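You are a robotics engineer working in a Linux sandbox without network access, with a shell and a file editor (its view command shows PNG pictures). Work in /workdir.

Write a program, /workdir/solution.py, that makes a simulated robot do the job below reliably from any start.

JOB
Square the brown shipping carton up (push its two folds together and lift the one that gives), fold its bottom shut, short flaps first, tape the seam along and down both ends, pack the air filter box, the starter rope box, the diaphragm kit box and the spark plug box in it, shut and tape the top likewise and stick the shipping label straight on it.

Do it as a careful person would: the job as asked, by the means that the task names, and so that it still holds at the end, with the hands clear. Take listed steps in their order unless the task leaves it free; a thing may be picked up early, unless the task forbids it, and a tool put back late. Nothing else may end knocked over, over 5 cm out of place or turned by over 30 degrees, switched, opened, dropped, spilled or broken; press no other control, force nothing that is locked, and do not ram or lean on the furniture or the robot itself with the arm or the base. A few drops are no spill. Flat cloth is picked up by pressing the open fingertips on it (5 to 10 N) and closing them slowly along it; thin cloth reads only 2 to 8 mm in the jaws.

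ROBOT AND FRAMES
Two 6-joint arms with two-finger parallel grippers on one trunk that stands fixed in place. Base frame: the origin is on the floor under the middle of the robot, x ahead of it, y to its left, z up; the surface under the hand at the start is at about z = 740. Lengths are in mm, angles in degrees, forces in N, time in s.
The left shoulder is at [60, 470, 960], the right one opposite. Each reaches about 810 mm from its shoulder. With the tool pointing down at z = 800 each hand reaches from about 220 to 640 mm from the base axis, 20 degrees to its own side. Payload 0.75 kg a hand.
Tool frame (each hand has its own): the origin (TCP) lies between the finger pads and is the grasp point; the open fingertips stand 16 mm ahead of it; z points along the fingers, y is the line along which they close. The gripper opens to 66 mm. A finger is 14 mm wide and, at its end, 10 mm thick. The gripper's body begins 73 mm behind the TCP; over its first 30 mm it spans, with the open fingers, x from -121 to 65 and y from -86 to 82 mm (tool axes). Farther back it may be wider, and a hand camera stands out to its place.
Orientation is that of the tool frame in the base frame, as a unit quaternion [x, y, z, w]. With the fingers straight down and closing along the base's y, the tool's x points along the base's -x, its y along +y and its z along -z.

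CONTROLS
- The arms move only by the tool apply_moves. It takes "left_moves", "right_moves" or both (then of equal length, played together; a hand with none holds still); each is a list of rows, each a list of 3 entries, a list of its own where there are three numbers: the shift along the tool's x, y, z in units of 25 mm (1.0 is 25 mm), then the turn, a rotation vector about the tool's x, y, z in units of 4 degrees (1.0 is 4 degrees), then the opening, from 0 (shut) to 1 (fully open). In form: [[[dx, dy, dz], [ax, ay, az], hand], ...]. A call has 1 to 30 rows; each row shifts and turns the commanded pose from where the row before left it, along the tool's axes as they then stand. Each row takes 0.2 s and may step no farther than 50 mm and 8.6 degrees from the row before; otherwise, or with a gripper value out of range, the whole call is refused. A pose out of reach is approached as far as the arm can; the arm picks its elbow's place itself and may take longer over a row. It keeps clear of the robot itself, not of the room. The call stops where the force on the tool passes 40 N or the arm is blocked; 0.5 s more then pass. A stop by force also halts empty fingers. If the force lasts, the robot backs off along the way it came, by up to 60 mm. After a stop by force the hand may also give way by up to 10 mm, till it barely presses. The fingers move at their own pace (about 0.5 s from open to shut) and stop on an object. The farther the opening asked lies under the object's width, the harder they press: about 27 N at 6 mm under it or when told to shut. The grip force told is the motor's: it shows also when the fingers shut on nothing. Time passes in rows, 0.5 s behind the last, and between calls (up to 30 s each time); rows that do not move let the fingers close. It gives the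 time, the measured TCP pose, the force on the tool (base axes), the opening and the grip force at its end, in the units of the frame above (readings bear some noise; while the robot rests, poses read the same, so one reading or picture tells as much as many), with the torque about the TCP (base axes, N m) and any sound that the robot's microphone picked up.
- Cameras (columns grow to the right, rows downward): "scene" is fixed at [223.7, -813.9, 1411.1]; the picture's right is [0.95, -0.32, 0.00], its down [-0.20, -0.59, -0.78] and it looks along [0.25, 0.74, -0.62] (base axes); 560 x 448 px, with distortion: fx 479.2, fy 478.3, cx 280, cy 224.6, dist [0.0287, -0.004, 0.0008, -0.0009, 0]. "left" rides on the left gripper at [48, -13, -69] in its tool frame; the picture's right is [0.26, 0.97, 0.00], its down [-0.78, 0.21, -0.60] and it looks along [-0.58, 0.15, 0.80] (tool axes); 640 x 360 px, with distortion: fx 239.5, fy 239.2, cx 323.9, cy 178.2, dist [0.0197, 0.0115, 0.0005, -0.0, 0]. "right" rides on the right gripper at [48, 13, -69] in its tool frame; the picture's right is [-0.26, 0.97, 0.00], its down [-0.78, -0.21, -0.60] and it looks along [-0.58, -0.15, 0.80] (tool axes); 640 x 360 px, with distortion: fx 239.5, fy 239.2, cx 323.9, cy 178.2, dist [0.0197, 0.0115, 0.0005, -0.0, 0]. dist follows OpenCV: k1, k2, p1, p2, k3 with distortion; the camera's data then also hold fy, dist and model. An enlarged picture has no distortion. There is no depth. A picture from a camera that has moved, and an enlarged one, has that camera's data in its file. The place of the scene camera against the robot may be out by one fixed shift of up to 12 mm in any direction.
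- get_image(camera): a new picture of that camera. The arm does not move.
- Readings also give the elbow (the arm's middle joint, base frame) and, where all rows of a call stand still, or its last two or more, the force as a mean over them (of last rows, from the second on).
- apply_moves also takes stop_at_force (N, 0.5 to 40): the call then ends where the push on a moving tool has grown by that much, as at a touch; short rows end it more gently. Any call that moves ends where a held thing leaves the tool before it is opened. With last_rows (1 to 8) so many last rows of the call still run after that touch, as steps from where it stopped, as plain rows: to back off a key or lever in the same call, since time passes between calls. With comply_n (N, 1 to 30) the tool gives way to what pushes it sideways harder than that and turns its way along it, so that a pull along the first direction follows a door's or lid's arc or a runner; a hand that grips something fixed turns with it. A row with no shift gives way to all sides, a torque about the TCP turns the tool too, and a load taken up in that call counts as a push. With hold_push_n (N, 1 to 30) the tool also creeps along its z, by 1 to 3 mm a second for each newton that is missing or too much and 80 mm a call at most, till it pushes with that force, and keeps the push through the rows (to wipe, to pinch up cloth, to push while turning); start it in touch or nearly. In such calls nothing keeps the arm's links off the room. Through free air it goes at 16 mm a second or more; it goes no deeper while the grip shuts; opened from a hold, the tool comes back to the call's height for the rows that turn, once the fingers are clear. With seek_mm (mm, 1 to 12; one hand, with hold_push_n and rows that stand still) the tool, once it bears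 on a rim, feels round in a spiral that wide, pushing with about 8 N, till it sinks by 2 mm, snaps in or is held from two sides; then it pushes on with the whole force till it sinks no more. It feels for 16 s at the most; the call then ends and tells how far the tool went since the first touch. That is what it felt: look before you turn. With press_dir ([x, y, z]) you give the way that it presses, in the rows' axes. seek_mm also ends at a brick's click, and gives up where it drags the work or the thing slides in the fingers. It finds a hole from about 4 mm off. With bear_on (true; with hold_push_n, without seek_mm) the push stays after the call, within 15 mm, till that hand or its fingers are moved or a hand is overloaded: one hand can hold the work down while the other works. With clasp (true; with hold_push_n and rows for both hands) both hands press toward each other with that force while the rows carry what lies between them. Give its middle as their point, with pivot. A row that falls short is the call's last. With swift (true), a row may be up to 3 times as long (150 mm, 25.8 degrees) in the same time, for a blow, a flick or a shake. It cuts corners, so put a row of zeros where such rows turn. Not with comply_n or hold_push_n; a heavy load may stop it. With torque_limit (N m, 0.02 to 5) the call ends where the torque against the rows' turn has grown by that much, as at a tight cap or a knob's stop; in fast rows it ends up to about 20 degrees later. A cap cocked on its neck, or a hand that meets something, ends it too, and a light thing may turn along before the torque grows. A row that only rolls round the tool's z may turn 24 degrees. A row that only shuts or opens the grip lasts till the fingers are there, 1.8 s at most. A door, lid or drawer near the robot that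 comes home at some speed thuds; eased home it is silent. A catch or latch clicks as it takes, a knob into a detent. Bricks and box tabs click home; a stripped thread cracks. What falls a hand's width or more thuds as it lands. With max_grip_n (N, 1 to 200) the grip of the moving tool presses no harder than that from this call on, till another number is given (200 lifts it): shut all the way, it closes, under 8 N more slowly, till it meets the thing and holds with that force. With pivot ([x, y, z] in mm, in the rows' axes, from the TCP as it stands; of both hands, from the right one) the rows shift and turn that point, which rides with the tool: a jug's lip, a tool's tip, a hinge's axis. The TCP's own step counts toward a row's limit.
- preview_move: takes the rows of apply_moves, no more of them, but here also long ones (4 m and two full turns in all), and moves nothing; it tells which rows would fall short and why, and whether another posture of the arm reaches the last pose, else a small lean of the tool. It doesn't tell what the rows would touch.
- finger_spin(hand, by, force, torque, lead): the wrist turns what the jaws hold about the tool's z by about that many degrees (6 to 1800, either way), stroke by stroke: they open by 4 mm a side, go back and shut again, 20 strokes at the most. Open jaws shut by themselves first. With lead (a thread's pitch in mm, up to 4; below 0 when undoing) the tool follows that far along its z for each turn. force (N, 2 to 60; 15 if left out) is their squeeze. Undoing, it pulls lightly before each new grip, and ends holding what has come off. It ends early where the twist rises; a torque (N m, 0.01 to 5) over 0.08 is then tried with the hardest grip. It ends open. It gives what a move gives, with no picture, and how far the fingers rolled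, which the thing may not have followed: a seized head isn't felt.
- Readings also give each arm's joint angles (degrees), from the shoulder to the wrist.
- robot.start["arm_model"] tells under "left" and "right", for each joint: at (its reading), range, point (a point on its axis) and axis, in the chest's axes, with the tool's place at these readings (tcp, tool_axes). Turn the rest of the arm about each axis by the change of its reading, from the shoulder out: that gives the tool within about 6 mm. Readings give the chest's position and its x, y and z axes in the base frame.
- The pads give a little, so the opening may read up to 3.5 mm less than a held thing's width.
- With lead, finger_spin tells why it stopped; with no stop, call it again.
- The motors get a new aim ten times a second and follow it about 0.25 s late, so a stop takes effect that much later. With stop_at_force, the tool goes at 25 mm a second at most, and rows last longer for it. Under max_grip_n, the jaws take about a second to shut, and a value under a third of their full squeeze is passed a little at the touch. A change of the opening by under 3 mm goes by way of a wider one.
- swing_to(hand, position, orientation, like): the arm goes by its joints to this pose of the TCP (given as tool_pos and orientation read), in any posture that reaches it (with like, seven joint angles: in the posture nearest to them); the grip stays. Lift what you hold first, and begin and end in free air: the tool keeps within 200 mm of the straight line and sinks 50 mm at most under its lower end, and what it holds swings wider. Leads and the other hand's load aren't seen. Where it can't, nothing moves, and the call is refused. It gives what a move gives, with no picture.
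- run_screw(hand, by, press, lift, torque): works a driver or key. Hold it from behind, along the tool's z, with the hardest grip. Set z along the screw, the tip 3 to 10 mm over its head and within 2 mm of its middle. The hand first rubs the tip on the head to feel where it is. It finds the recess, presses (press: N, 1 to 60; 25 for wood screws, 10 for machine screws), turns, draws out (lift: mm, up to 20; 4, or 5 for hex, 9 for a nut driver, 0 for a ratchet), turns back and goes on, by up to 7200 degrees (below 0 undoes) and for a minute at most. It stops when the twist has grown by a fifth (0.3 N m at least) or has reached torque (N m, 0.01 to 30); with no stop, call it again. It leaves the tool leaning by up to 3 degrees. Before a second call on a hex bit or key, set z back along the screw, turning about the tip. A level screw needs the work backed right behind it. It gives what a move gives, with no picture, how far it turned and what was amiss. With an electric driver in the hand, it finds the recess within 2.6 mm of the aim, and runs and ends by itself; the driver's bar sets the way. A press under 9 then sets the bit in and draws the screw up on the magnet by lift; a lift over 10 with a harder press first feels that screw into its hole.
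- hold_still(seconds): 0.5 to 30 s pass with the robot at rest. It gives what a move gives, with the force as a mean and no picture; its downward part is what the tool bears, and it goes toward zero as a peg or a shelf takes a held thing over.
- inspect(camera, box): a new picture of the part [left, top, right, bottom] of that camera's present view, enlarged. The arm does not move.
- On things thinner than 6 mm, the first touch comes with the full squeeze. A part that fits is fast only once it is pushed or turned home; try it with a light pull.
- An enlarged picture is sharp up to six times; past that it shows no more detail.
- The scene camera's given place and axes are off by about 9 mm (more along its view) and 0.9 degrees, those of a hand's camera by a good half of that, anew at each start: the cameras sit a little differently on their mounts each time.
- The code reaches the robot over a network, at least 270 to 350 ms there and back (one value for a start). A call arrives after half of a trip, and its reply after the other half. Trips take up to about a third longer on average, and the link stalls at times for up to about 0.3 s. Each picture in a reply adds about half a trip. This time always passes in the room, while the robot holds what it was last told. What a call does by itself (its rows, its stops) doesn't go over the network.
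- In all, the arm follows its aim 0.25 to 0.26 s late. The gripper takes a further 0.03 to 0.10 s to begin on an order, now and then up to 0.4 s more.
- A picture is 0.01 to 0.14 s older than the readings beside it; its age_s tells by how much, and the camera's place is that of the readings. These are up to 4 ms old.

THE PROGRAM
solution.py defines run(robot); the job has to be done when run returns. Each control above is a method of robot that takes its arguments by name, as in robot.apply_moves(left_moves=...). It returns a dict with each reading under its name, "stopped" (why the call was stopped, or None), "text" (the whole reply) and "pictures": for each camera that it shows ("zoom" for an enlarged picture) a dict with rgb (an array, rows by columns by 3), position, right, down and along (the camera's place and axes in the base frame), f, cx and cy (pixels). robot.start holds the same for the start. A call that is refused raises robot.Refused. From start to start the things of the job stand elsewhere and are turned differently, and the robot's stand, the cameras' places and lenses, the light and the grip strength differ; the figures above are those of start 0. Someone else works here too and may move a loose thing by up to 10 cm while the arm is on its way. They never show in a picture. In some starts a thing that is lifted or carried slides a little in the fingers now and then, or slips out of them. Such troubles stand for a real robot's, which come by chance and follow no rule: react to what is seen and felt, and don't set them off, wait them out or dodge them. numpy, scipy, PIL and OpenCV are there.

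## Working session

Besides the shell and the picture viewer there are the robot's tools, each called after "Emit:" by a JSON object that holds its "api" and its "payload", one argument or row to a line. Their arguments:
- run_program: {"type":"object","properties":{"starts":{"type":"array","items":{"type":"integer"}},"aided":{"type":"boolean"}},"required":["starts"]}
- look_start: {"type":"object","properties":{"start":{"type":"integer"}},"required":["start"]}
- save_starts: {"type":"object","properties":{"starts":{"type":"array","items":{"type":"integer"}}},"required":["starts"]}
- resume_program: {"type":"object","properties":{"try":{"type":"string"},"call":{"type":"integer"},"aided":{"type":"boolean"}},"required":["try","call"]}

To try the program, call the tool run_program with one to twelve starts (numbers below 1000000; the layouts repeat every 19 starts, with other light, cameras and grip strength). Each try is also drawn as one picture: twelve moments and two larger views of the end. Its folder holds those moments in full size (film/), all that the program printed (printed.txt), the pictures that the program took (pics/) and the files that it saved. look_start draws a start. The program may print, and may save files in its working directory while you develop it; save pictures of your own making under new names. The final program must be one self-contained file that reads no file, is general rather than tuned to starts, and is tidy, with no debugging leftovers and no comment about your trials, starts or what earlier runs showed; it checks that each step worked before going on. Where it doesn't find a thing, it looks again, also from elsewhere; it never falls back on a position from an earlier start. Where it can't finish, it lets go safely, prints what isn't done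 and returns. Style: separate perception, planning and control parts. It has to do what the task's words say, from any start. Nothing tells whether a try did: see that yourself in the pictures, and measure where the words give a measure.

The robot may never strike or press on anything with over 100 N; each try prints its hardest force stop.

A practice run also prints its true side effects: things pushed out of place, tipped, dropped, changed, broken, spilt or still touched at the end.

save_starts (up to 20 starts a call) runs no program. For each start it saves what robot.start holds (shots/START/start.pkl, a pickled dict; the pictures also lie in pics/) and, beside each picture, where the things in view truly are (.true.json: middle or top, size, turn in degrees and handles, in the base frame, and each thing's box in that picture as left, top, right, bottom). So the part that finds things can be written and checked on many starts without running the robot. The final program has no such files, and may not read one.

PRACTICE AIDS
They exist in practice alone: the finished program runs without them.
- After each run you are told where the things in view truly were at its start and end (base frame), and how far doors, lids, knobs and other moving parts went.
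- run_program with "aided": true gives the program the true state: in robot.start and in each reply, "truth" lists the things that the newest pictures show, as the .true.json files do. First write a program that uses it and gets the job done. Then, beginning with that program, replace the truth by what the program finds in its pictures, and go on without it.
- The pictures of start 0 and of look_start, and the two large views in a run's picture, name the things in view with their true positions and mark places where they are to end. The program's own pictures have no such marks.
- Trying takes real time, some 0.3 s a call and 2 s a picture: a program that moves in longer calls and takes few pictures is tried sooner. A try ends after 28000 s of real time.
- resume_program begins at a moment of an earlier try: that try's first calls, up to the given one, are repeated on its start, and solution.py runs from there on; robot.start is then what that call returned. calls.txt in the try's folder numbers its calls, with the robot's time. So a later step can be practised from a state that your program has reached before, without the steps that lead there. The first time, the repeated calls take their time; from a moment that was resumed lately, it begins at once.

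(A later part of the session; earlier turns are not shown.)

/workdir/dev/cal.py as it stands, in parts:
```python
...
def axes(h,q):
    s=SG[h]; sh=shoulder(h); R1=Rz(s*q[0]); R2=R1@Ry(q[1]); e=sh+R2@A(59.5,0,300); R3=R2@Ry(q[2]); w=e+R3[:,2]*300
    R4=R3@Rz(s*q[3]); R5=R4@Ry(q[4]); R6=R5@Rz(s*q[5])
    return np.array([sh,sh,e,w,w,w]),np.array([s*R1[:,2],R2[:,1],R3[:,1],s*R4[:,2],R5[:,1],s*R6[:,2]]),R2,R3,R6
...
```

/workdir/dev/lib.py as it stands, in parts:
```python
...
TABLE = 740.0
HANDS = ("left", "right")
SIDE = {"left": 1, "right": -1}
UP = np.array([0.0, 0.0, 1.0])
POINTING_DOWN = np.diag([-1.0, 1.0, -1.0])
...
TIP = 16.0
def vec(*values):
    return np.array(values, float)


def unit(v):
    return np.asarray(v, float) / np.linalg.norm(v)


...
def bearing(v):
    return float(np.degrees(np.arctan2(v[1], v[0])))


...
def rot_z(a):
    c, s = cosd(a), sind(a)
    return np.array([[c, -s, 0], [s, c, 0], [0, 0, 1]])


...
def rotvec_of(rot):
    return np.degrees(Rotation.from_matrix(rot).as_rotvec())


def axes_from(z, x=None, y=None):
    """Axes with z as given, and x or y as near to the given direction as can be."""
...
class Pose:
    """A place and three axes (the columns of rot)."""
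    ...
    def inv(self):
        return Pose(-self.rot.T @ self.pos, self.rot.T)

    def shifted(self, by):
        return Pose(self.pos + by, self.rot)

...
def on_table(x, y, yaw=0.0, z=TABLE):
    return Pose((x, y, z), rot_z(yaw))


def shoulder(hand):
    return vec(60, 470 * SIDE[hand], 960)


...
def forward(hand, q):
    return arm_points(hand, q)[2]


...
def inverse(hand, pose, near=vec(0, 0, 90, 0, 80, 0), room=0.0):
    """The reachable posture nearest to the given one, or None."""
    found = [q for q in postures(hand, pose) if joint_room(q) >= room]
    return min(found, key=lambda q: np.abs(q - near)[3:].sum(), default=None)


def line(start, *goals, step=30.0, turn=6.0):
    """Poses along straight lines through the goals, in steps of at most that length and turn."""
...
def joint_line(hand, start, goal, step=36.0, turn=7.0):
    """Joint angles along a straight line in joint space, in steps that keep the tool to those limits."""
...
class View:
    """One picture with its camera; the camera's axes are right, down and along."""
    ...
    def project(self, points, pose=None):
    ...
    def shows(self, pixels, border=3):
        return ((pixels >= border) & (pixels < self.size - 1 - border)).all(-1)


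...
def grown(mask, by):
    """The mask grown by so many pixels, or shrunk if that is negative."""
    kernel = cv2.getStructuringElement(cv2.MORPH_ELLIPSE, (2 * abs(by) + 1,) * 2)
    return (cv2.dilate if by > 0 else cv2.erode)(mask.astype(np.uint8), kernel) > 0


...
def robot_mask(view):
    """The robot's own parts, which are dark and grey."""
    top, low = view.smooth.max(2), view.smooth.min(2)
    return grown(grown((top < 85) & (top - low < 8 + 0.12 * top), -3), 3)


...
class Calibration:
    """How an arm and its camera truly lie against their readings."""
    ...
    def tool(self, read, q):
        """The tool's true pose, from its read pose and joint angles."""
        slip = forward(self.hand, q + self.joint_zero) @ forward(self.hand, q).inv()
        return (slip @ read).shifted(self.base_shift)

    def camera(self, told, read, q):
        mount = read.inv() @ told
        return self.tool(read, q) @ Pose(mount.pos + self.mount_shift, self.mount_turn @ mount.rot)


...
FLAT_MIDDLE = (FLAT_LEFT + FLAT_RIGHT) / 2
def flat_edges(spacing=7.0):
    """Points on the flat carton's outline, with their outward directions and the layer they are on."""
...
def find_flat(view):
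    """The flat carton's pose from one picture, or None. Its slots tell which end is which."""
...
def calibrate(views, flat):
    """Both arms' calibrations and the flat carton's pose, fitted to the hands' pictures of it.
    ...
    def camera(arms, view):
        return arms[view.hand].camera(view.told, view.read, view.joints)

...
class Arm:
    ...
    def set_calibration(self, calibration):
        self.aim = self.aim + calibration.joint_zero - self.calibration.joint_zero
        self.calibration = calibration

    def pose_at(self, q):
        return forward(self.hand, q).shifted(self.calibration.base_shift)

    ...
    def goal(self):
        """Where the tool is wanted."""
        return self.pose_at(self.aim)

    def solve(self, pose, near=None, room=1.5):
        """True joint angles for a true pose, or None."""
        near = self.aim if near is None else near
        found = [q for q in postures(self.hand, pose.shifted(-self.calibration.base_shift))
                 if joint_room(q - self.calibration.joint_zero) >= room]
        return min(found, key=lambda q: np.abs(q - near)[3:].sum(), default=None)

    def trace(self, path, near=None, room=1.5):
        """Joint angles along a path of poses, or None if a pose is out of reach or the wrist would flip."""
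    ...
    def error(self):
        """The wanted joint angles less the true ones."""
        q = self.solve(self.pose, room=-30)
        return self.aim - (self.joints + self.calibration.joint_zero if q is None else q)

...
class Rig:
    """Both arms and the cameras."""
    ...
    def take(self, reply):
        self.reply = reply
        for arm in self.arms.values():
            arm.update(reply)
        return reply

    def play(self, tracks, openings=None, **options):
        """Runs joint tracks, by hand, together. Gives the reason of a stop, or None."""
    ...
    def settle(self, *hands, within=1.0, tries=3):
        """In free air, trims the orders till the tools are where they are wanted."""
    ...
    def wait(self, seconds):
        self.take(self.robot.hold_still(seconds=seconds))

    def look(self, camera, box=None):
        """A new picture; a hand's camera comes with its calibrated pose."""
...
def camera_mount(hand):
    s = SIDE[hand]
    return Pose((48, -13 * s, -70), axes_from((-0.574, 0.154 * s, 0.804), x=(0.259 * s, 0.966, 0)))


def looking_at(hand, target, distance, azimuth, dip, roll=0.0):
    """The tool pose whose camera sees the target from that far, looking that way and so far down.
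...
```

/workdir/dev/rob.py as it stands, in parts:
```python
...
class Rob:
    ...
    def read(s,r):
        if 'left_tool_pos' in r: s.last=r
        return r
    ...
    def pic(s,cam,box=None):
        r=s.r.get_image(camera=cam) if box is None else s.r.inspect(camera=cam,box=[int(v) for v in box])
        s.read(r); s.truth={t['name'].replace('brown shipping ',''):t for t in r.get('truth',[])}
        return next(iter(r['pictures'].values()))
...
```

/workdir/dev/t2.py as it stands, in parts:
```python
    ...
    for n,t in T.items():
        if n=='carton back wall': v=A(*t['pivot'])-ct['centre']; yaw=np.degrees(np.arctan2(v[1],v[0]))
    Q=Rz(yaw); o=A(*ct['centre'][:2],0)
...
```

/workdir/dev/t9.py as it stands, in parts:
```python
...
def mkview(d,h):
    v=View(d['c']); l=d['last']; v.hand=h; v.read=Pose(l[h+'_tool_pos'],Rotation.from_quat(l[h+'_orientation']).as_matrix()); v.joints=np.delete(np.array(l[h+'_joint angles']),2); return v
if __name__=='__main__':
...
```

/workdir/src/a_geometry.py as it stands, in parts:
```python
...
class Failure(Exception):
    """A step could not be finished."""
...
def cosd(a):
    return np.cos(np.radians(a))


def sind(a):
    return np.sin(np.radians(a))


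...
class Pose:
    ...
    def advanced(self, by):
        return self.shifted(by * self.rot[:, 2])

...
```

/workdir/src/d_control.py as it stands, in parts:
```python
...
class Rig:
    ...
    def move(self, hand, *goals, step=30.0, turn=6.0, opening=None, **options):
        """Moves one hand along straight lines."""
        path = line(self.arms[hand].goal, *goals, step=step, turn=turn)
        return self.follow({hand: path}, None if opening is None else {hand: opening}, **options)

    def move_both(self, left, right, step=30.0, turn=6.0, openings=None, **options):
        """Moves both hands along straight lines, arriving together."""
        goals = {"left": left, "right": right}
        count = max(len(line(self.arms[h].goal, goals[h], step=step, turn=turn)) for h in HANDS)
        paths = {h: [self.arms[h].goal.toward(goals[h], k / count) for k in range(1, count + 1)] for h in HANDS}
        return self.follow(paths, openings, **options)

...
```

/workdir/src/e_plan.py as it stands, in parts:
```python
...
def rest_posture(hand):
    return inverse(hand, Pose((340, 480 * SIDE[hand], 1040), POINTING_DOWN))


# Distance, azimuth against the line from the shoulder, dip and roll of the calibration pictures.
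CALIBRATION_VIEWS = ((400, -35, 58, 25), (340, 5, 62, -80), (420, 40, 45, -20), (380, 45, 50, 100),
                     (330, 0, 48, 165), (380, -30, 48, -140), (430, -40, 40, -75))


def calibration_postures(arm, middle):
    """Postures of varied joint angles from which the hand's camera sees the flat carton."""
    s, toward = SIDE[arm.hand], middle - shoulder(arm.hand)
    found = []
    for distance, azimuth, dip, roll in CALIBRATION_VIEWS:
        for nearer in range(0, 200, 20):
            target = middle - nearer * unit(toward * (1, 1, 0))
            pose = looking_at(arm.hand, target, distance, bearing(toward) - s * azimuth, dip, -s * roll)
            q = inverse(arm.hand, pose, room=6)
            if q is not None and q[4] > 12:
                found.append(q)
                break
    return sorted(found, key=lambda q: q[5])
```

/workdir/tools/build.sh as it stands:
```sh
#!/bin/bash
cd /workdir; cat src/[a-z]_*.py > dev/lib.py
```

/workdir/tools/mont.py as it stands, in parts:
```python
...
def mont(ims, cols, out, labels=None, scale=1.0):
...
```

View /workdir/v/a.png

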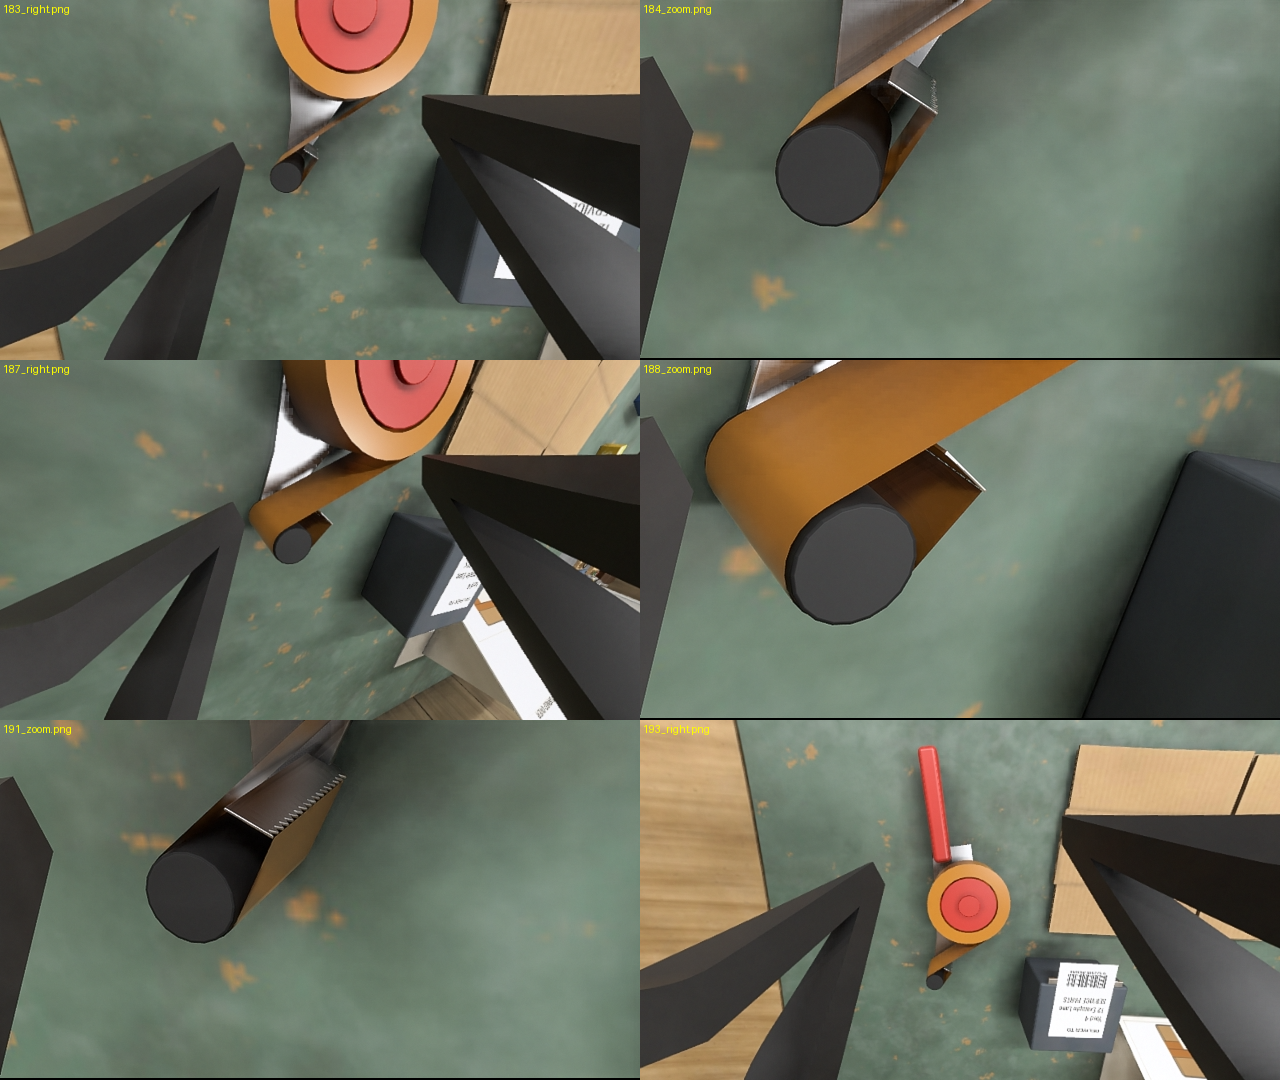

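```bash
cd /workdir; tools/build.sh; cat > dev/t10.py <<'EOF'
from lib import *
import pickle,itertools
np.set_printoptions(precision=1,suppress=True,linewidth=170)
s=pickle.load(open('/workdir/shots/0/start.pkl','rb'))
v=View(s['pictures']['right'])
hand='right'
flats=[on_table(405,55,-90),on_table(317,-128,-80),on_table(456,105,-100),on_table(330,100,-90),on_table(450,-120,-90)]
def posture(d,az,dip,roll,flat):
    middle=flat@(FLAT_MIDDLE,0,5); toward=middle-shoulder(hand)
    for nearer in range(0,121,20):
        target=middle-nearer*unit(toward*(1,1,0))
        pose=looking_at(hand,target,d,bearing(toward)+az,dip,roll)
        q=inverse(hand,pose,room=6)
        if q is not None and q[4]>15 and abs(q[3])<100 and pose.pos[2]>905 and pose.pos[0]>190: return q
P,O,L=flat_edges(20); P=P[L!=2]; O=O[L!=2]
from PIL import Image
own=grown(robot_mask(v),8); 
def info(q,flat):
    read=forward(hand,q); told=read@camera_mount(hand)
    def pr(x):
        return v.project((flat@on_table(x[15],x[16],x[17],0))@P,Calibration(hand,x[:15]).camera(told,read,q))
    p0=pr(np.zeros(18)); ok=v.shows(p0); ok[ok]=~own[p0[ok,1].astype(int),p0[ok,0].astype(int)]
    al=v.project(flat@(P+np.cross(O,UP)),told)-p0; n=np.c_[al[:,1],-al[:,0]]; n/=np.linalg.norm(n,axis=1)[:,None]
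    J=np.array([((pr(np.eye(18)[k]*.1)-p0)*n).sum(1)/.1 for k in range(18)]).T[ok]
    return J.T@J/1.0**2, ok.mean()
work=[inverse(hand,Pose(p,axes_from(z,x=x))) for p in [(400,0,800),(400,-150,850),(450,-350,780),(350,80,800)] for z,x in [((0,0,-1),(-1,0,0)),((0,0,-1),(0,1,0)),((0,1,-.3),(0,0,1)),((.5,.5,-.7),(0,0,1))]]
work=[q for q in work if q is not None]
G=[]
for q in work:
    r=forward(hand,q); G.append(np.array([((Calibration(hand,np.eye(18)[k][:15]*.1).tool(r,q)).pos-r.pos)/.1 for k in range(18)]).T)
G=np.vstack(G)
prior=np.diag(1/np.r_[Calibration.SPREAD,3,3,1]**2)
C=[]
for c in itertools.product((330,400),(-60,-40,-20,0,20,40,60),(35,45,55,65,78),range(-150,151,30)):
    Q=[posture(*c,f) for f in flats]
    if any(q is None for q in Q): continue
    I,vis=info(Q[0],flats[0])
    if vis>.5: C.append((c,Q[0],I,vis))
print(len(C))
def cost(S): return np.sqrt(np.trace(G@np.linalg.inv(prior+sum(C[k][2] for k in S))@G.T)/len(work))
for N in (6,8):
    S=list(np.random.RandomState(0).choice(len(C),N))
    for it in range(3):
        for i in range(N): S[i]=min(range(len(C)),key=lambda k:cost(S[:i]+[k]+S[i+1:]))
    print(N,cost(S))
    for k in sorted(S,key=lambda k:C[k][0][3]): print(C[k][0],C[k][1],forward(hand,C[k][1]).pos,round(C[k][3],2))
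EOF
cd dev; time python3 t10.py
```

```text
417
6 3.183855038788599
(330, -60, 55, -120) [ 83.2  54.3  44.  -51.3 116.5 -42.6] [254.5 -19.1 945.5] 0.66
(330, 60, 45, -90) [ 22.1  17.6 113.4  85.8  35.  110.5] [ 472.6 -178.8  917.7] 0.74
(330, 0, 45, -60) [ 70.    7.1 119.2 -49.2  52.2 -14.1] [ 300.8 -158.3  917.1] 0.79
(330, 60, 45, 60) [ 25.4  53.5  40.   25.4 116.6 -49.4] [ 458.  -196.5  917. ] 0.85
(330, 0, 45, 90) [ 29.9   7.6 129.2  77.2  51.9 -19.9] [ 298.6 -156.1  917.6] 0.81
(400, 60, 45, 150) [  9.8  53.   53.3  68.3 114.7  29.5] [ 488.9 -224.7  968.1] 0.82
8 3.1760812046087663
(330, -60, 55, -120) [ 83.2  54.3  44.  -51.3 116.5 -42.6] [254.5 -19.1 945.5] 0.66
(330, 60, 45, -90) [ 22.1  17.6 113.4  85.8  35.  110.5] [ 472.6 -178.8  917.7] 0.74
(330, 0, 45, -60) [ 70.    7.1 119.2 -49.2  52.2 -14.1] [ 300.8 -158.3  917.1] 0.79
(330, 0, 45, -60) [ 70.    7.1 119.2 -49.2  52.2 -14.1] [ 300.8 -158.3  917.1] 0.79
(330, 60, 45, 60) [ 25.4  53.5  40.   25.4 116.6 -49.4] [ 458.  -196.5  917. ] 0.85
(330, 0, 45, 90) [ 29.9   7.6 129.2  77.2  51.9 -19.9] [ 298.6 -156.1  917.6] 0.81
(330, -20, 65, 120) [ 49.2   2.9 121.5  75.2  19.2  48.6] [317.8 -73.9 966.6] 0.77
(400, 60, 45, 150) [  9.8  53.   53.3  68.3 114.7  29.5] [ 488.9 -224.7  968.1] 0.82
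real	0m15.365s
user	0m15.301s
sys	0m0.171s
```

```bash
cd /workdir; python3 - <<'EOF'
import re
s=open('src/e_plan.py').read()
a=s.index('# Distance, azimuth against')
s=s[:a]+'''# Distance, azimuth against the line from the shoulder, dip and roll of the calibration pictures.
CALIBRATION_VIEWS = ((340, -60, 55, -120), (340, 0, 45, -60), (340, 60, 45, -90), (340, 10, 70, 0),
                     (340, 60, 45, 60), (400, 60, 45, 150), (340, 0, 45, 90))


def calibration_postures(arm, middle):
    """Postures of varied joint angles from which the hand's camera sees the flat carton."""
    s, toward = SIDE[arm.hand], middle - shoulder(arm.hand)
    found = []
    for distance, azimuth, dip, roll in CALIBRATION_VIEWS:
        for nearer in range(0, 200, 20):
            target = middle - nearer * unit(toward * (1, 1, 0))
            pose = looking_at(arm.hand, target, distance, bearing(toward) - s * azimuth, dip, -s * roll)
            q = inverse(arm.hand, pose, room=6)
            if q is not None and q[4] > 12 and abs(q[3]) < 110:
                found.append(q)
                break
    return found


# Corners of the gripper, in tool axes.
GRIPPER = np.array([(x, y, TIP) for x in (-7, 7) for y in (-43, 43)] +
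                   [(x, y, z) for x in (-42, 42) for y in (-86, 86) for z in (-73, -103)] +
                   [(x, y, z) for x in (-121, 65) for y in (-25, 25) for z in (-68, -115)], float)


def lowest(pose, load=GRIPPER):
    return (pose @ load)[:, 2].min()


def raised(arm, q, floor, load=GRIPPER):
    """The posture with the tool lifted straight till it is over the floor, or as far as it goes."""
    for _ in range(20):
        pose = arm.pose_at(q)
        higher = arm.solve(pose.shifted(UP * min(floor - lowest(pose, load) + 0.5, 30)), q)
        if lowest(pose, load) >= floor or higher is None or np.abs(higher - q).max() > 40:
            break
        q = higher
    return q


def overhead_track(arm, goal, floor, load=GRIPPER):
    """A joint track to the goal posture that keeps the gripper over the floor on its way."""
    start, end = raised(arm, arm.aim, floor, load), raised(arm, goal, floor, load)
    middle = [raised(arm, q, floor, load) for q in joint_line(arm.hand, start, end)]
    rise = arm.trace(line(arm.goal, arm.pose_at(start))) or [start]
    sink = arm.trace(line(arm.pose_at(end), arm.pose_at(goal)), end) or [goal]
    track = [arm.aim]
    for q in rise + middle + sink:
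        if np.abs(q - track[-1]).max() > 0.01:
            track.append(q)
    return track[1:] or track
'''
open('src/e_plan.py','w').write(s)
EOF
tools/build.sh
cat > dev/h.py <<'EOF'
"""development harness"""
import pickle,os,sys,time,glob
import numpy as np
np.set_printoptions(precision=1,suppress=True,linewidth=200)
import lib
from lib import *
class Counted:
    def __init__(s,robot,n=0):
        s._r=robot; s.n=n; s.start=robot.start; s.Refused=robot.Refused; s.truth={}; s._t(robot.start); s.log=open('log.txt','a')
    def _t(s,r):
        for t in r.get('truth',[]) or []: s.truth[t['name'].replace('brown shipping carton ','').replace('brown shipping ','')]=t
        s.fresh={t['name'].replace('brown shipping carton ','').replace('brown shipping ','') for t in r.get('truth',[]) or []}
    def __getattr__(s,k):
        f=getattr(s._r,k)
        def g(**kw):
            s.n+=1; r=f(**kw); s._t(r)
            if 'left_tool_pos' in r:
                o={a:b for a,b in kw.items() if not a.endswith('_moves')}
                s.log.write(f"#{s.n} {k} {o} rows={[len(kw[a]) for a in kw if a.endswith('_moves')]} t={r['t']} L{r['left_tool_pos']} F{r['left_contact_force']} w{r['left_width']} R{r['right_tool_pos']} F{r['right_contact_force']} w{r['right_width']} stop={r['stopped']}\n")
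                extra=[l for l in r['text'].split('\n') if not l.startswith(('left_','right_','chest','t:','truth')) and l.strip()]
                if extra: s.log.write('   '+' | '.join(extra)[:600]+'\n')
            else: s.log.write(f"#{s.n} {k} {kw}\n")
            s.log.flush()
            return r
        return g
def checkpoint(rig,name,**state):
    rig.wait(0.5); rb=rig.robot; rig.robot=None; rep=rig.reply; rig.reply=None
    pickle.dump(dict(rig=rig,n=rb.n,t=rep['t'],state=state,truth=rb.truth),open(f'ck_{name}.pkl','wb')); rig.robot=rb; rig.reply=rep
    print('CK',name,os.path.basename(os.getcwd()),'call',rb.n,'t',rep['t'])
def begin(robot):
    """fresh rig, or that of the checkpoint that matches the resumed moment"""
    if robot.start['t']<0.01: return Rig(Counted(robot)),None
    st=os.path.basename(os.getcwd()).split('_')[1]
    for f in sorted(glob.glob(f'/workdir/runs/*_{st}*/ck_*.pkl'),reverse=True):
        d=pickle.load(open(f,'rb'))
        if abs(d['t']-robot.start['t'])<0.02 and all(np.abs(d['rig'].arms[h].read.pos-robot.start[h+'_tool_pos']).max()<1.0 for h in HANDS):
            rig=d['rig']; rig.robot=Counted(robot,d['n']); rig.robot.truth={**d['truth'],**rig.robot.truth}; rig.take(robot.start); print('resumed',f[14:]); return rig,d['state']
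    raise SystemExit(f"no checkpoint at t={robot.start['t']}")
def keep(name,view,rig=None):
    sm=view.smooth; view.smooth=None
    if rig: view.truth={k:rig.robot.truth[k] for k in rig.robot.fresh}
    pickle.dump(view,open(name+'.view','wb')); view.smooth=sm; return view
def load(f):
    v=pickle.load(open(f,'rb')); v.smooth=cv2.GaussianBlur(v.rgb.astype(np.float32),(0,0),0.6); return v
def show(rig,tag='',hs=HANDS):
    for h in hs:
        a=rig.arms[h]; print(f"{tag} t={rig.reply['t']} {h[0]} p{a.pose.pos} d{a.pose.pos-a.goal.pos} r{rotvec_of(a.pose.rot@a.goal.rot.T)} F{a.force} w{a.width}",rig.reply['stopped'] or '')
def angles(rig):
    T=rig.robot.truth; o=[]
    for k in ('right wall','left wall','back wall'):
        if k in rig.robot.fresh: o.append(f"{k[0]}W={T[k]['now']:.0f}")
    for e in ('bottom','top'):
        o.append(e[0].upper()+'['+' '.join(f"{s[0]}{T[f'{s} {e} flap']['now']:.0f}" for s in ('left','right','front','back') if f'{s} {e} flap' in rig.robot.fresh)+']')
    c=T.get('carton')
    if c: o.append(f"c{[int(v) for v in c['centre']]} y{c['yaw']:.0f} t{c['tilt']}"+('' if 'carton' in rig.robot.fresh else '?'))
    return ' '.join(o)
EOF
cat > solution.py <<'EOF'
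import sys; sys.path.insert(0,'/workdir/dev')
from h import *
def go(rig,hand,q,floor=900,**kw):
    return rig.play({hand:overhead_track(rig.arms[hand],q,floor)},**kw)
def run(robot):
    rig,st=begin(robot)
    rig.play({h:overhead_track(rig.arms[h],rest_posture(h),960) for h in HANDS}); show(rig,'rest')
    a=rig.right; flat=None
    for az in (0,30,-30):
        m=vec(400,-70,TABLE); go(rig,'right',inverse('right',looking_at('right',m,420,bearing(m-shoulder('right'))+az,65)))
        flat=find_flat(keep('find',rig.look('right')))
        if flat: break
    print(flat.pos,flat.yaw); views=[]
    for h in ('right','left'):
        for q in calibration_postures(rig.arms[h],flat@(FLAT_MIDDLE,0,5)):
            go(rig,h,q,880); views.append(keep(f'c{len(views)}',rig.look(h))); print(rig.arms[h].error(),end='')
        go(rig,h,rest_posture(h),900)
    t=time.process_time(); arms,flat,fit=calibrate(views,flat); print('\n',time.process_time()-t,flat.pos,flat.yaw,np.array(fit))
    for h in HANDS: rig.arms[h].set_calibration(arms[h]); print(arms[h].values)
    rig.look('scene')
    checkpoint(rig,'cal',flat=flat)
    # gripper silhouette
    k=0
    for roll in (0,90):
        P=Pose((380,-60,900),POINTING_DOWN@rot_z(roll))
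        go(rig,'right',rig.right.solve(P)); rig.settle('right'); show(rig,'sil',['right'])
        go(rig,'left',rig.left.solve(looking_at('left',vec(380,-60,960),300,-90,5,0)))
        v=rig.look('left'); v.other=rig.right.pose; keep(f's{k}',v); k+=1
EOF
```

```text
(no output)
```

Emit:
{"api": "run_program", "payload": {
  "starts": [14],
  "aided": true
}}

```text
start 14: the program ran to its end; ended at 120 s after 51 calls; force stops 0; side effects: none; picture: runs/008_start14/film.png
truly, at the start (base frame, mm): brown shipping carton middle [405.0, 55.0, 742.0], turned -90.0 degrees; air filter box middle [289.0, 320.0, 757.0], turned -90.0 degrees; brown shipping carton inside top [360.0, 55.0, 818.0], turned -90.0 degrees; starter rope box middle [523.0, 217.0, 755.0], turned -177.0 degrees; diaphragm kit box middle [615.0, 103.0, 751.0], turned -94.0 degrees; spark plug box middle [427.0, 308.0, 753.0], turned 22.0 degrees; shipping label middle [605.0, -170.0, 815.0], turned -90.0 degrees; brown shipping carton back bottom flap middle [316.0, -95.0, 751.0], turned to 0.0 degrees (shut 90.0, open 0.0); brown shipping carton back wall middle [405.0, -95.0, 751.0], turned to 178.0 degrees (shut 90.0, open 0.0); brown shipping carton back top flap middle [494.0, -95.0, 751.0], turned to 0.0 degrees (shut 90.0, open 0.0); brown shipping carton front bottom flap middle [316.0, 55.0, 742.0], turned to 0.0 degrees (shut 90.0, open 0.0); brown shipping carton left bottom flap middle [320.0, 90.0, 748.0], turned to 0.0 degrees (shut 90.0, open 0.0); brown shipping carton left wall middle [405.0, 90.0, 748.0], turned to 2.0 degrees (shut 90.0, open 0.0); brown shipping carton front top flap middle [494.0, 55.0, 742.0], turned to 0.0 degrees (shut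 90.0, open 0.0); brown shipping carton left top flap middle [490.0, 90.0, 748.0], turned to 0.0 degrees (shut 90.0, open 0.0); red tape gun middle [449.0, -346.0, 769.0], turned 10.0 degrees
truly, at the end (base frame, mm): brown shipping carton middle [405.0, 55.0, 742.0], turned -90.0 degrees; air filter box middle [289.0, 320.0, 757.0], turned -90.0 degrees; brown shipping carton inside top [360.0, 55.0, 818.0], turned -90.0 degrees; starter rope box middle [523.0, 217.0, 755.0], turned -177.0 degrees; diaphragm kit box middle [615.0, 103.0, 751.0], turned -94.0 degrees; spark plug box middle [427.0, 308.0, 753.0], turned 22.0 degrees; shipping label middle [605.0, -170.0, 815.0], turned -90.0 degrees; brown shipping carton back wall middle [405.0, -95.0, 751.0], turned to 178.0 degrees (shut 90.0, open 0.0); brown shipping carton back bottom flap middle [316.0, -95.0, 751.0], turned to 0.0 degrees (shut 90.0, open 0.0); brown shipping carton back top flap middle [494.0, -95.0, 751.0], turned to 0.0 degrees (shut 90.0, open 0.0); brown shipping carton front bottom flap middle [316.0, 55.0, 742.0], turned to 0.0 degrees (shut 90.0, open 0.0); brown shipping carton left wall middle [405.0, 90.0, 748.0], turned to 2.0 degrees (shut 90.0, open 0.0); brown shipping carton left bottom flap middle [320.0, 90.0, 748.0], turned to 0.0 degrees (shut 90.0, open 0.0); brown shipping carton front top flap middle [494.0, 55.0, 742.0], turned to 0.0 degrees (shut 90.0, open 0.0); brown shipping carton left top flap middle [490.0, 90.0, 748.0], turned to 0.0 degrees (shut 90.0, open 0.0); label feeder middle [631.0, -170.0, 777.0], turned -90.0 degrees
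truly, parts that move: brown shipping carton back bottom flap turns from 90 (shut) to 0 (open) degrees: 0 at the start, 0 to 0 on the way, 0 at the end; brown shipping carton back wall turns from 90 (shut) to 0 (open) degrees: 178 at the start, 178 to 178 on the way, 178 at the end; brown shipping carton back top flap turns from 90 (shut) to 0 (open) degrees: 0 at the start, 0 to 0 on the way, 0 at the end; brown shipping carton front bottom flap turns from 90 (shut) to 0 (open) degrees: 0 at the start, 0 to 0 on the way, 0 at the end; brown shipping carton left bottom flap turns from 90 (shut) to 0 (open) degrees: 0 at the start, 0 to 0 on the way, 0 at the end; brown shipping carton left wall turns from 90 (shut) to 0 (open) degrees: 2 at the start, 2 to 2 on the way, 2 at the end; brown shipping carton front top flap turns from 90 (shut) to 0 (open) degrees: 0 at the start, 0 to 0 on the way, 0 at the end; brown shipping carton left top flap turns from 90 (shut) to 0 (open) degrees: 0 at the start, 0 to 0 on the way, 0 at the end
rest t=3.2 l p[ 339.5  478.9 1040.2] d[-0.5 -1.1  0.2] r[-0.1 -0.2 -0.2] F[3.9 0.3 1.9] w66.0 
rest t=3.2 r p[ 338.7 -479.2 1038.9] d[-1.3  0.8 -1.1] r[ 0.8 -0.3 -0. ] F[3.9 0.3 1.5] w65.9 
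[426.4  57.8 740. ] -93.61119056495838
[-0.2 -0.8  0.7 -0.  -0.4  0.4][-0.1  0.   0.2  0.3 -0.3 -0.5][-0.  -0.4  0.1 -0.5 -0.4  0.5][ 0.  -0.8  0.8 -0.2 -0.5 -0.1][ 0.3 -0.4  0.1 -0.1  0.   0.2][-0.  -0.6 -0.1 -0.3  0.1 -0.1][ 0.3 -0.3  0.2  0.  -0.4  0.3][-0.3 -1.1  0.6  0.6 -0.2  0.4][-0.1 -0.5  0.5  0.3 -0.8 -0. ][ 0.1 -0.3  0.6  0.6 -0.3 -0.3][-0.  -1.1  1.2  0.4 -0.7  0.1][ 0.4 -0.5  0.6  0.5 -0.5 -0.1][-0.  -1.4  2.1 -0.1 -0.5 -1.2][ 0.1 -0.3  0.1  0.6  0.1 -0.1]
 11.415579282 [403.8  52.6 740. ] -90.50105952591652 [0.4 0.5 0.5 0.7 0.5 0.5 0.6 0.3 0.6 0.5 0.6 0.7 0.7 0.7]
[ 0.9  0.1  0.  -1.7 -1.  -1.3 -3.3 -0.   1.4  0.1  0.   0.  -0.7  0.  -0.3]
[-0.9 -0.   0.5  0.8  1.3 -3.7 -7.2 -2.8  7.6  0.5  0.1 -0.2  0.7 -0.  -0.5]
CK cal 008_start14 call 39 t 99.8
sil t=106.6 r p[379.6 -62.6 896.9] d[-0.4 -2.6 -3.1] r[-0.7  0.4  0.1] F[-3.5 -4.3 -2.6] w65.9 
sil t=118.1 r p[381.2 -59.5 898. ] d[ 1.2  0.5 -2. ] r[ 0.   0.1 -0.2] F[ 0.3 -0.4  0. ] w65.9
```

```bash
cd /workdir; cat > dev/t11.py <<'EOF'
from h import *
sys.path.insert(0,'/workdir/tools'); from mont import mont
ims=[]
for k in (0,1):
    v=load(f'/workdir/runs/008_start14/s{k}.view'); im=cv2.resize(v.rgb,None,fx=2,fy=2,interpolation=cv2.INTER_CUBIC)
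    P=v.other
    for a in range(-120,121,20):
        for z in range(-200,21,20):
            p=v.project(P@((a,0,z) if k==0 else (0,a,z)))*2+.5; cv2.circle(im,tuple(p.astype(int)),2 if (a,z)!=(0,0) else 4,(255,255,0) if a%100 and z%100 else (255,0,0),-1)
    ims.append(im)
mont(ims,1,'/workdir/v/a.png')
EOF
cd dev; python3 t11.py; head -20 ../runs/008_start14/calls.txt
```

```text
1 3.2 s apply_moves
2 6.0 s apply_moves
3 6.3 s get_image
4 9.7 s apply_moves
5 10.0 s get_image
6 12.4 s apply_moves
7 12.7 s get_image
8 19.8 s apply_moves
9 23.0 s apply_moves
10 23.3 s get_image
11 30.3 s apply_moves
12 31.9 s apply_moves
13 32.2 s get_image
14 34.4 s apply_moves
15 34.7 s get_image
16 38.6 s apply_moves
17 38.9 s get_image
18 42.0 s apply_moves
19 42.3 s get_image
20 45.5 s apply_moves
```

View /workdir/v/a.png

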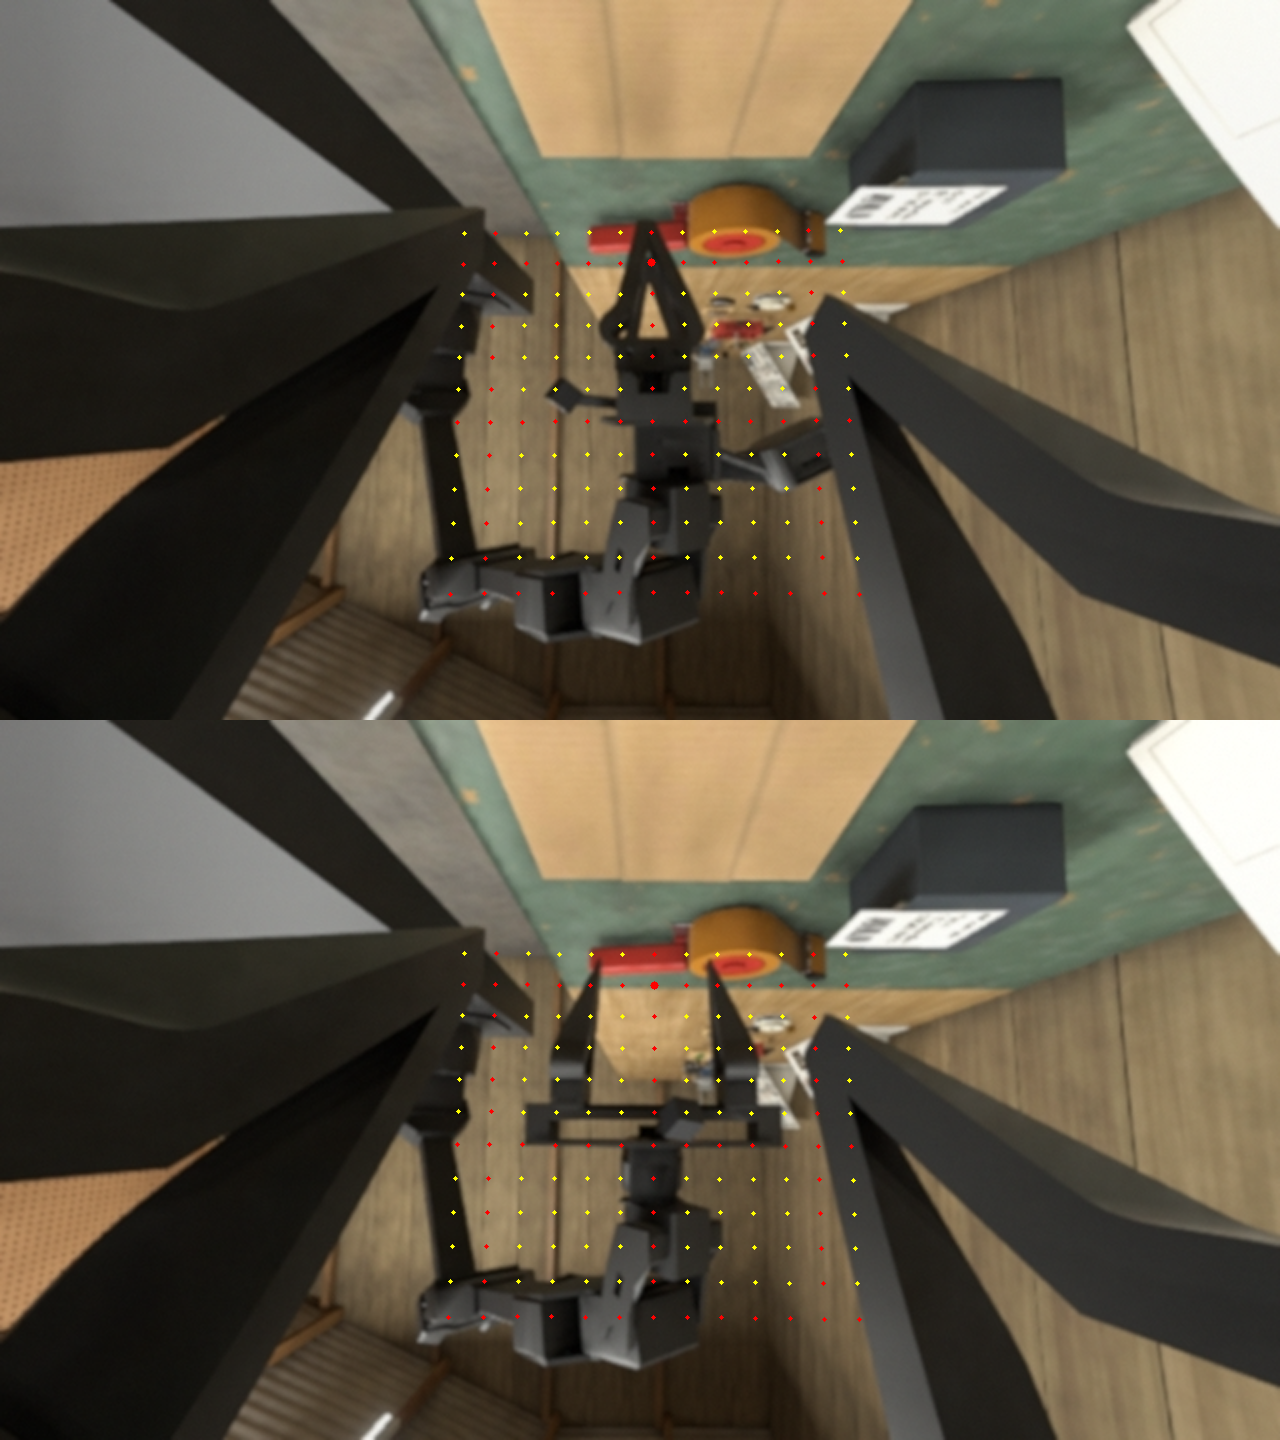

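```bash
cd /workdir; python3 - <<'EOF'
s=open('src/e_plan.py').read()
a=s.index('GRIPPER = np.array'); b=s.index('def lowest')
s=s[:a]+'''GRIPPER = np.array([(x, y, TIP) for x in (-7, 7) for y in (-43, 43)] +
                   [(x, y, z) for x in (-25, 25) for y in (-80, 80) for z in (-73, -100)] +
                   [(68, y, -75) for y in (-25, 25)] + [(-121, y, z) for y in (-22, 22) for z in (-103, -145)], float)


'''+s[b:]
open('src/e_plan.py','w').write(s)
EOF
tools/build.sh
cat >> dev/h.py <<'EOF'
def go(rig,hand,q,floor=900,**kw):
    if isinstance(q,Pose):
        p=q; q=rig.arms[hand].solve(p)
        if q is None: raise Failure(f'unreachable {hand} {p.pos}')
    return rig.play({hand:overhead_track(rig.arms[hand],q,floor)},**kw)
def tip(p,R): return Pose(p,R).advanced(-TIP)
def rest(rig,*hs,floor=960): rig.play({h:overhead_track(rig.arms[h],rest_posture(h),floor) for h in hs or HANDS})
EOF
cat > solution.py <<'EOF'
import sys; sys.path.insert(0,'/workdir/dev')
from h import *
def run(robot):
    rig,st=begin(robot); F=st['flat']
    def P(x,z,lean,s):  # fingertip at carton (x,0,z), leaning outward on side s (+1 right)
        R=axes_from((-s*sind(lean),0,-cosd(lean)),x=(s,0,0))
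        return F@tip((x,0,z),R)
    go(rig,'left',P(-130,60,42,-1),850); go(rig,'right',P(285,60,10,1),850); rig.settle(*HANDS); show(rig,'above')
    rig.move_both(P(-125,7,42,-1),P(275,5,10,1),step=15); rig.settle(*HANDS); show(rig,'down')
    rig.look('scene'); print(angles(rig))
    rig.move_both(P(-114,7,42,-1),P(267,5,10,1),step=5); show(rig,'near'); print(angles(rig))
    rig.move_both(P(-111,7,42,-1),P(262,5,10,1),step=5); show(rig,'push'); print(angles(rig))
    rig.look('right'); rig.look('left'); rig.look('scene')
    for th in (5,10,20,30,45):
        rig.move('right',P(110+150*cosd(th)+1,2+150*sind(th),10+th*.5,1),step=6); show(rig,f'th{th}',['right']); print(angles(rig))
    rig.look('right'); rig.look('left'); rig.look('scene')
    checkpoint(rig,'half',flat=F)
EOF
```

```text
(no output)
```

Emit:
{"api": "resume_program", "payload": {
  "try": "008_start14",
  "call": 39,
  "aided": true
}}

```text
start 14: the program crashed; ended at 98 s after 0 calls; force stops 0; side effects: none; picture: runs/009_start14/film.png
truly, at the start (base frame, mm): brown shipping carton middle [405.0, 55.0, 742.0], turned -90.0 degrees; air filter box middle [289.0, 320.0, 757.0], turned -90.0 degrees; brown shipping carton inside top [360.0, 55.0, 818.0], turned -90.0 degrees; starter rope box middle [523.0, 217.0, 755.0], turned -177.0 degrees; diaphragm kit box middle [615.0, 103.0, 751.0], turned -94.0 degrees; spark plug box middle [427.0, 308.0, 753.0], turned 22.0 degrees; shipping label middle [605.0, -170.0, 815.0], turned -90.0 degrees; brown shipping carton back bottom flap middle [316.0, -95.0, 751.0], turned to 0.0 degrees (shut 90.0, open 0.0); brown shipping carton back wall middle [405.0, -95.0, 751.0], turned to 178.0 degrees (shut 90.0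, open 0.0); brown shipping carton back top flap middle [494.0, -95.0, 751.0], turned to 0.0 degrees (shut 90.0, open 0.0); brown shipping carton front bottom flap middle [316.0, 55.0, 742.0], turned to 0.0 degrees (shut 90.0, open 0.0); brown shipping carton left bottom flap middle [320.0, 90.0, 748.0], turned to 0.0 degrees (shut 90.0, open 0.0); brown shipping carton left wall middle [405.0, 90.0, 748.0], turned to 2.0 degrees (shut 90.0, open 0.0); brown shipping carton front top flap middle [494.0, 55.0, 742.0], turned to 0.0 degrees (shut 90.0, open 0.0); brown shipping carton left top flap middle [490.0, 90.0, 748.0], turned to 0.0 degrees (shut 90.0, open 0.0); red tape gun middle [449.0, -346.0, 769.0], turned 10.0 degrees
truly, at the end (base frame, mm): brown shipping carton middle [405.0, 55.0, 742.0], turned -90.0 degrees; air filter box middle [289.0, 320.0, 757.0], turned -90.0 degrees; brown shipping carton inside top [360.0, 55.0, 818.0], turned -90.0 degrees; starter rope box middle [523.0, 217.0, 755.0], turned -177.0 degrees; diaphragm kit box middle [615.0, 103.0, 751.0], turned -94.0 degrees; spark plug box middle [427.0, 308.0, 753.0], turned 22.0 degrees; shipping label middle [605.0, -170.0, 815.0], turned -90.0 degrees; red tape gun middle [449.0, -346.0, 769.0], turned 10.0 degrees
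truly, parts that move: brown shipping carton back bottom flap turns from 90 (shut) to 0 (open) degrees: 0 at the start, 0 to 0 on the way, 0 at the end; brown shipping carton back wall turns from 90 (shut) to 0 (open) degrees: 178 at the start, 178 to 178 on the way, 178 at the end; brown shipping carton back top flap turns from 90 (shut) to 0 (open) degrees: 0 at the start, 0 to 0 on the way, 0 at the end; brown shipping carton front bottom flap turns from 90 (shut) to 0 (open) degrees: 0 at the start, 0 to 0 on the way, 0 at the end; brown shipping carton left bottom flap turns from 90 (shut) to 0 (open) degrees: 0 at the start, 0 to 0 on the way, 0 at the end; brown shipping carton left wall turns from 90 (shut) to 0 (open) degrees: 2 at the start, 2 to 2 on the way, 2 at the end; brown shipping carton front top flap turns from 90 (shut) to 0 (open) degrees: 0 at the start, 0 to 0 on the way, 0 at the end; brown shipping carton left top flap turns from 90 (shut) to 0 (open) degrees: 0 at the start, 0 to 0 on the way, 0 at the end
no checkpoint at t=97.9
```

```bash
cd /workdir; python3 - <<'EOF'
s=open('dev/h.py').read()
s=s.replace("def begin(robot):","def begin(robot,name='*'):").replace("/ck_*.pkl'","/ck_{name}.pkl'").replace("abs(d['t']-robot.start['t'])<0.02","abs(d['t']-robot.start['t'])<40").replace(".max()<1.0 for h",".max()<4.0 for h")
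open('dev/h.py','w').write(s)
EOF
sed -i "s/begin(robot)/begin(robot,'cal')/" solution.py
```

```text
(no output)
```

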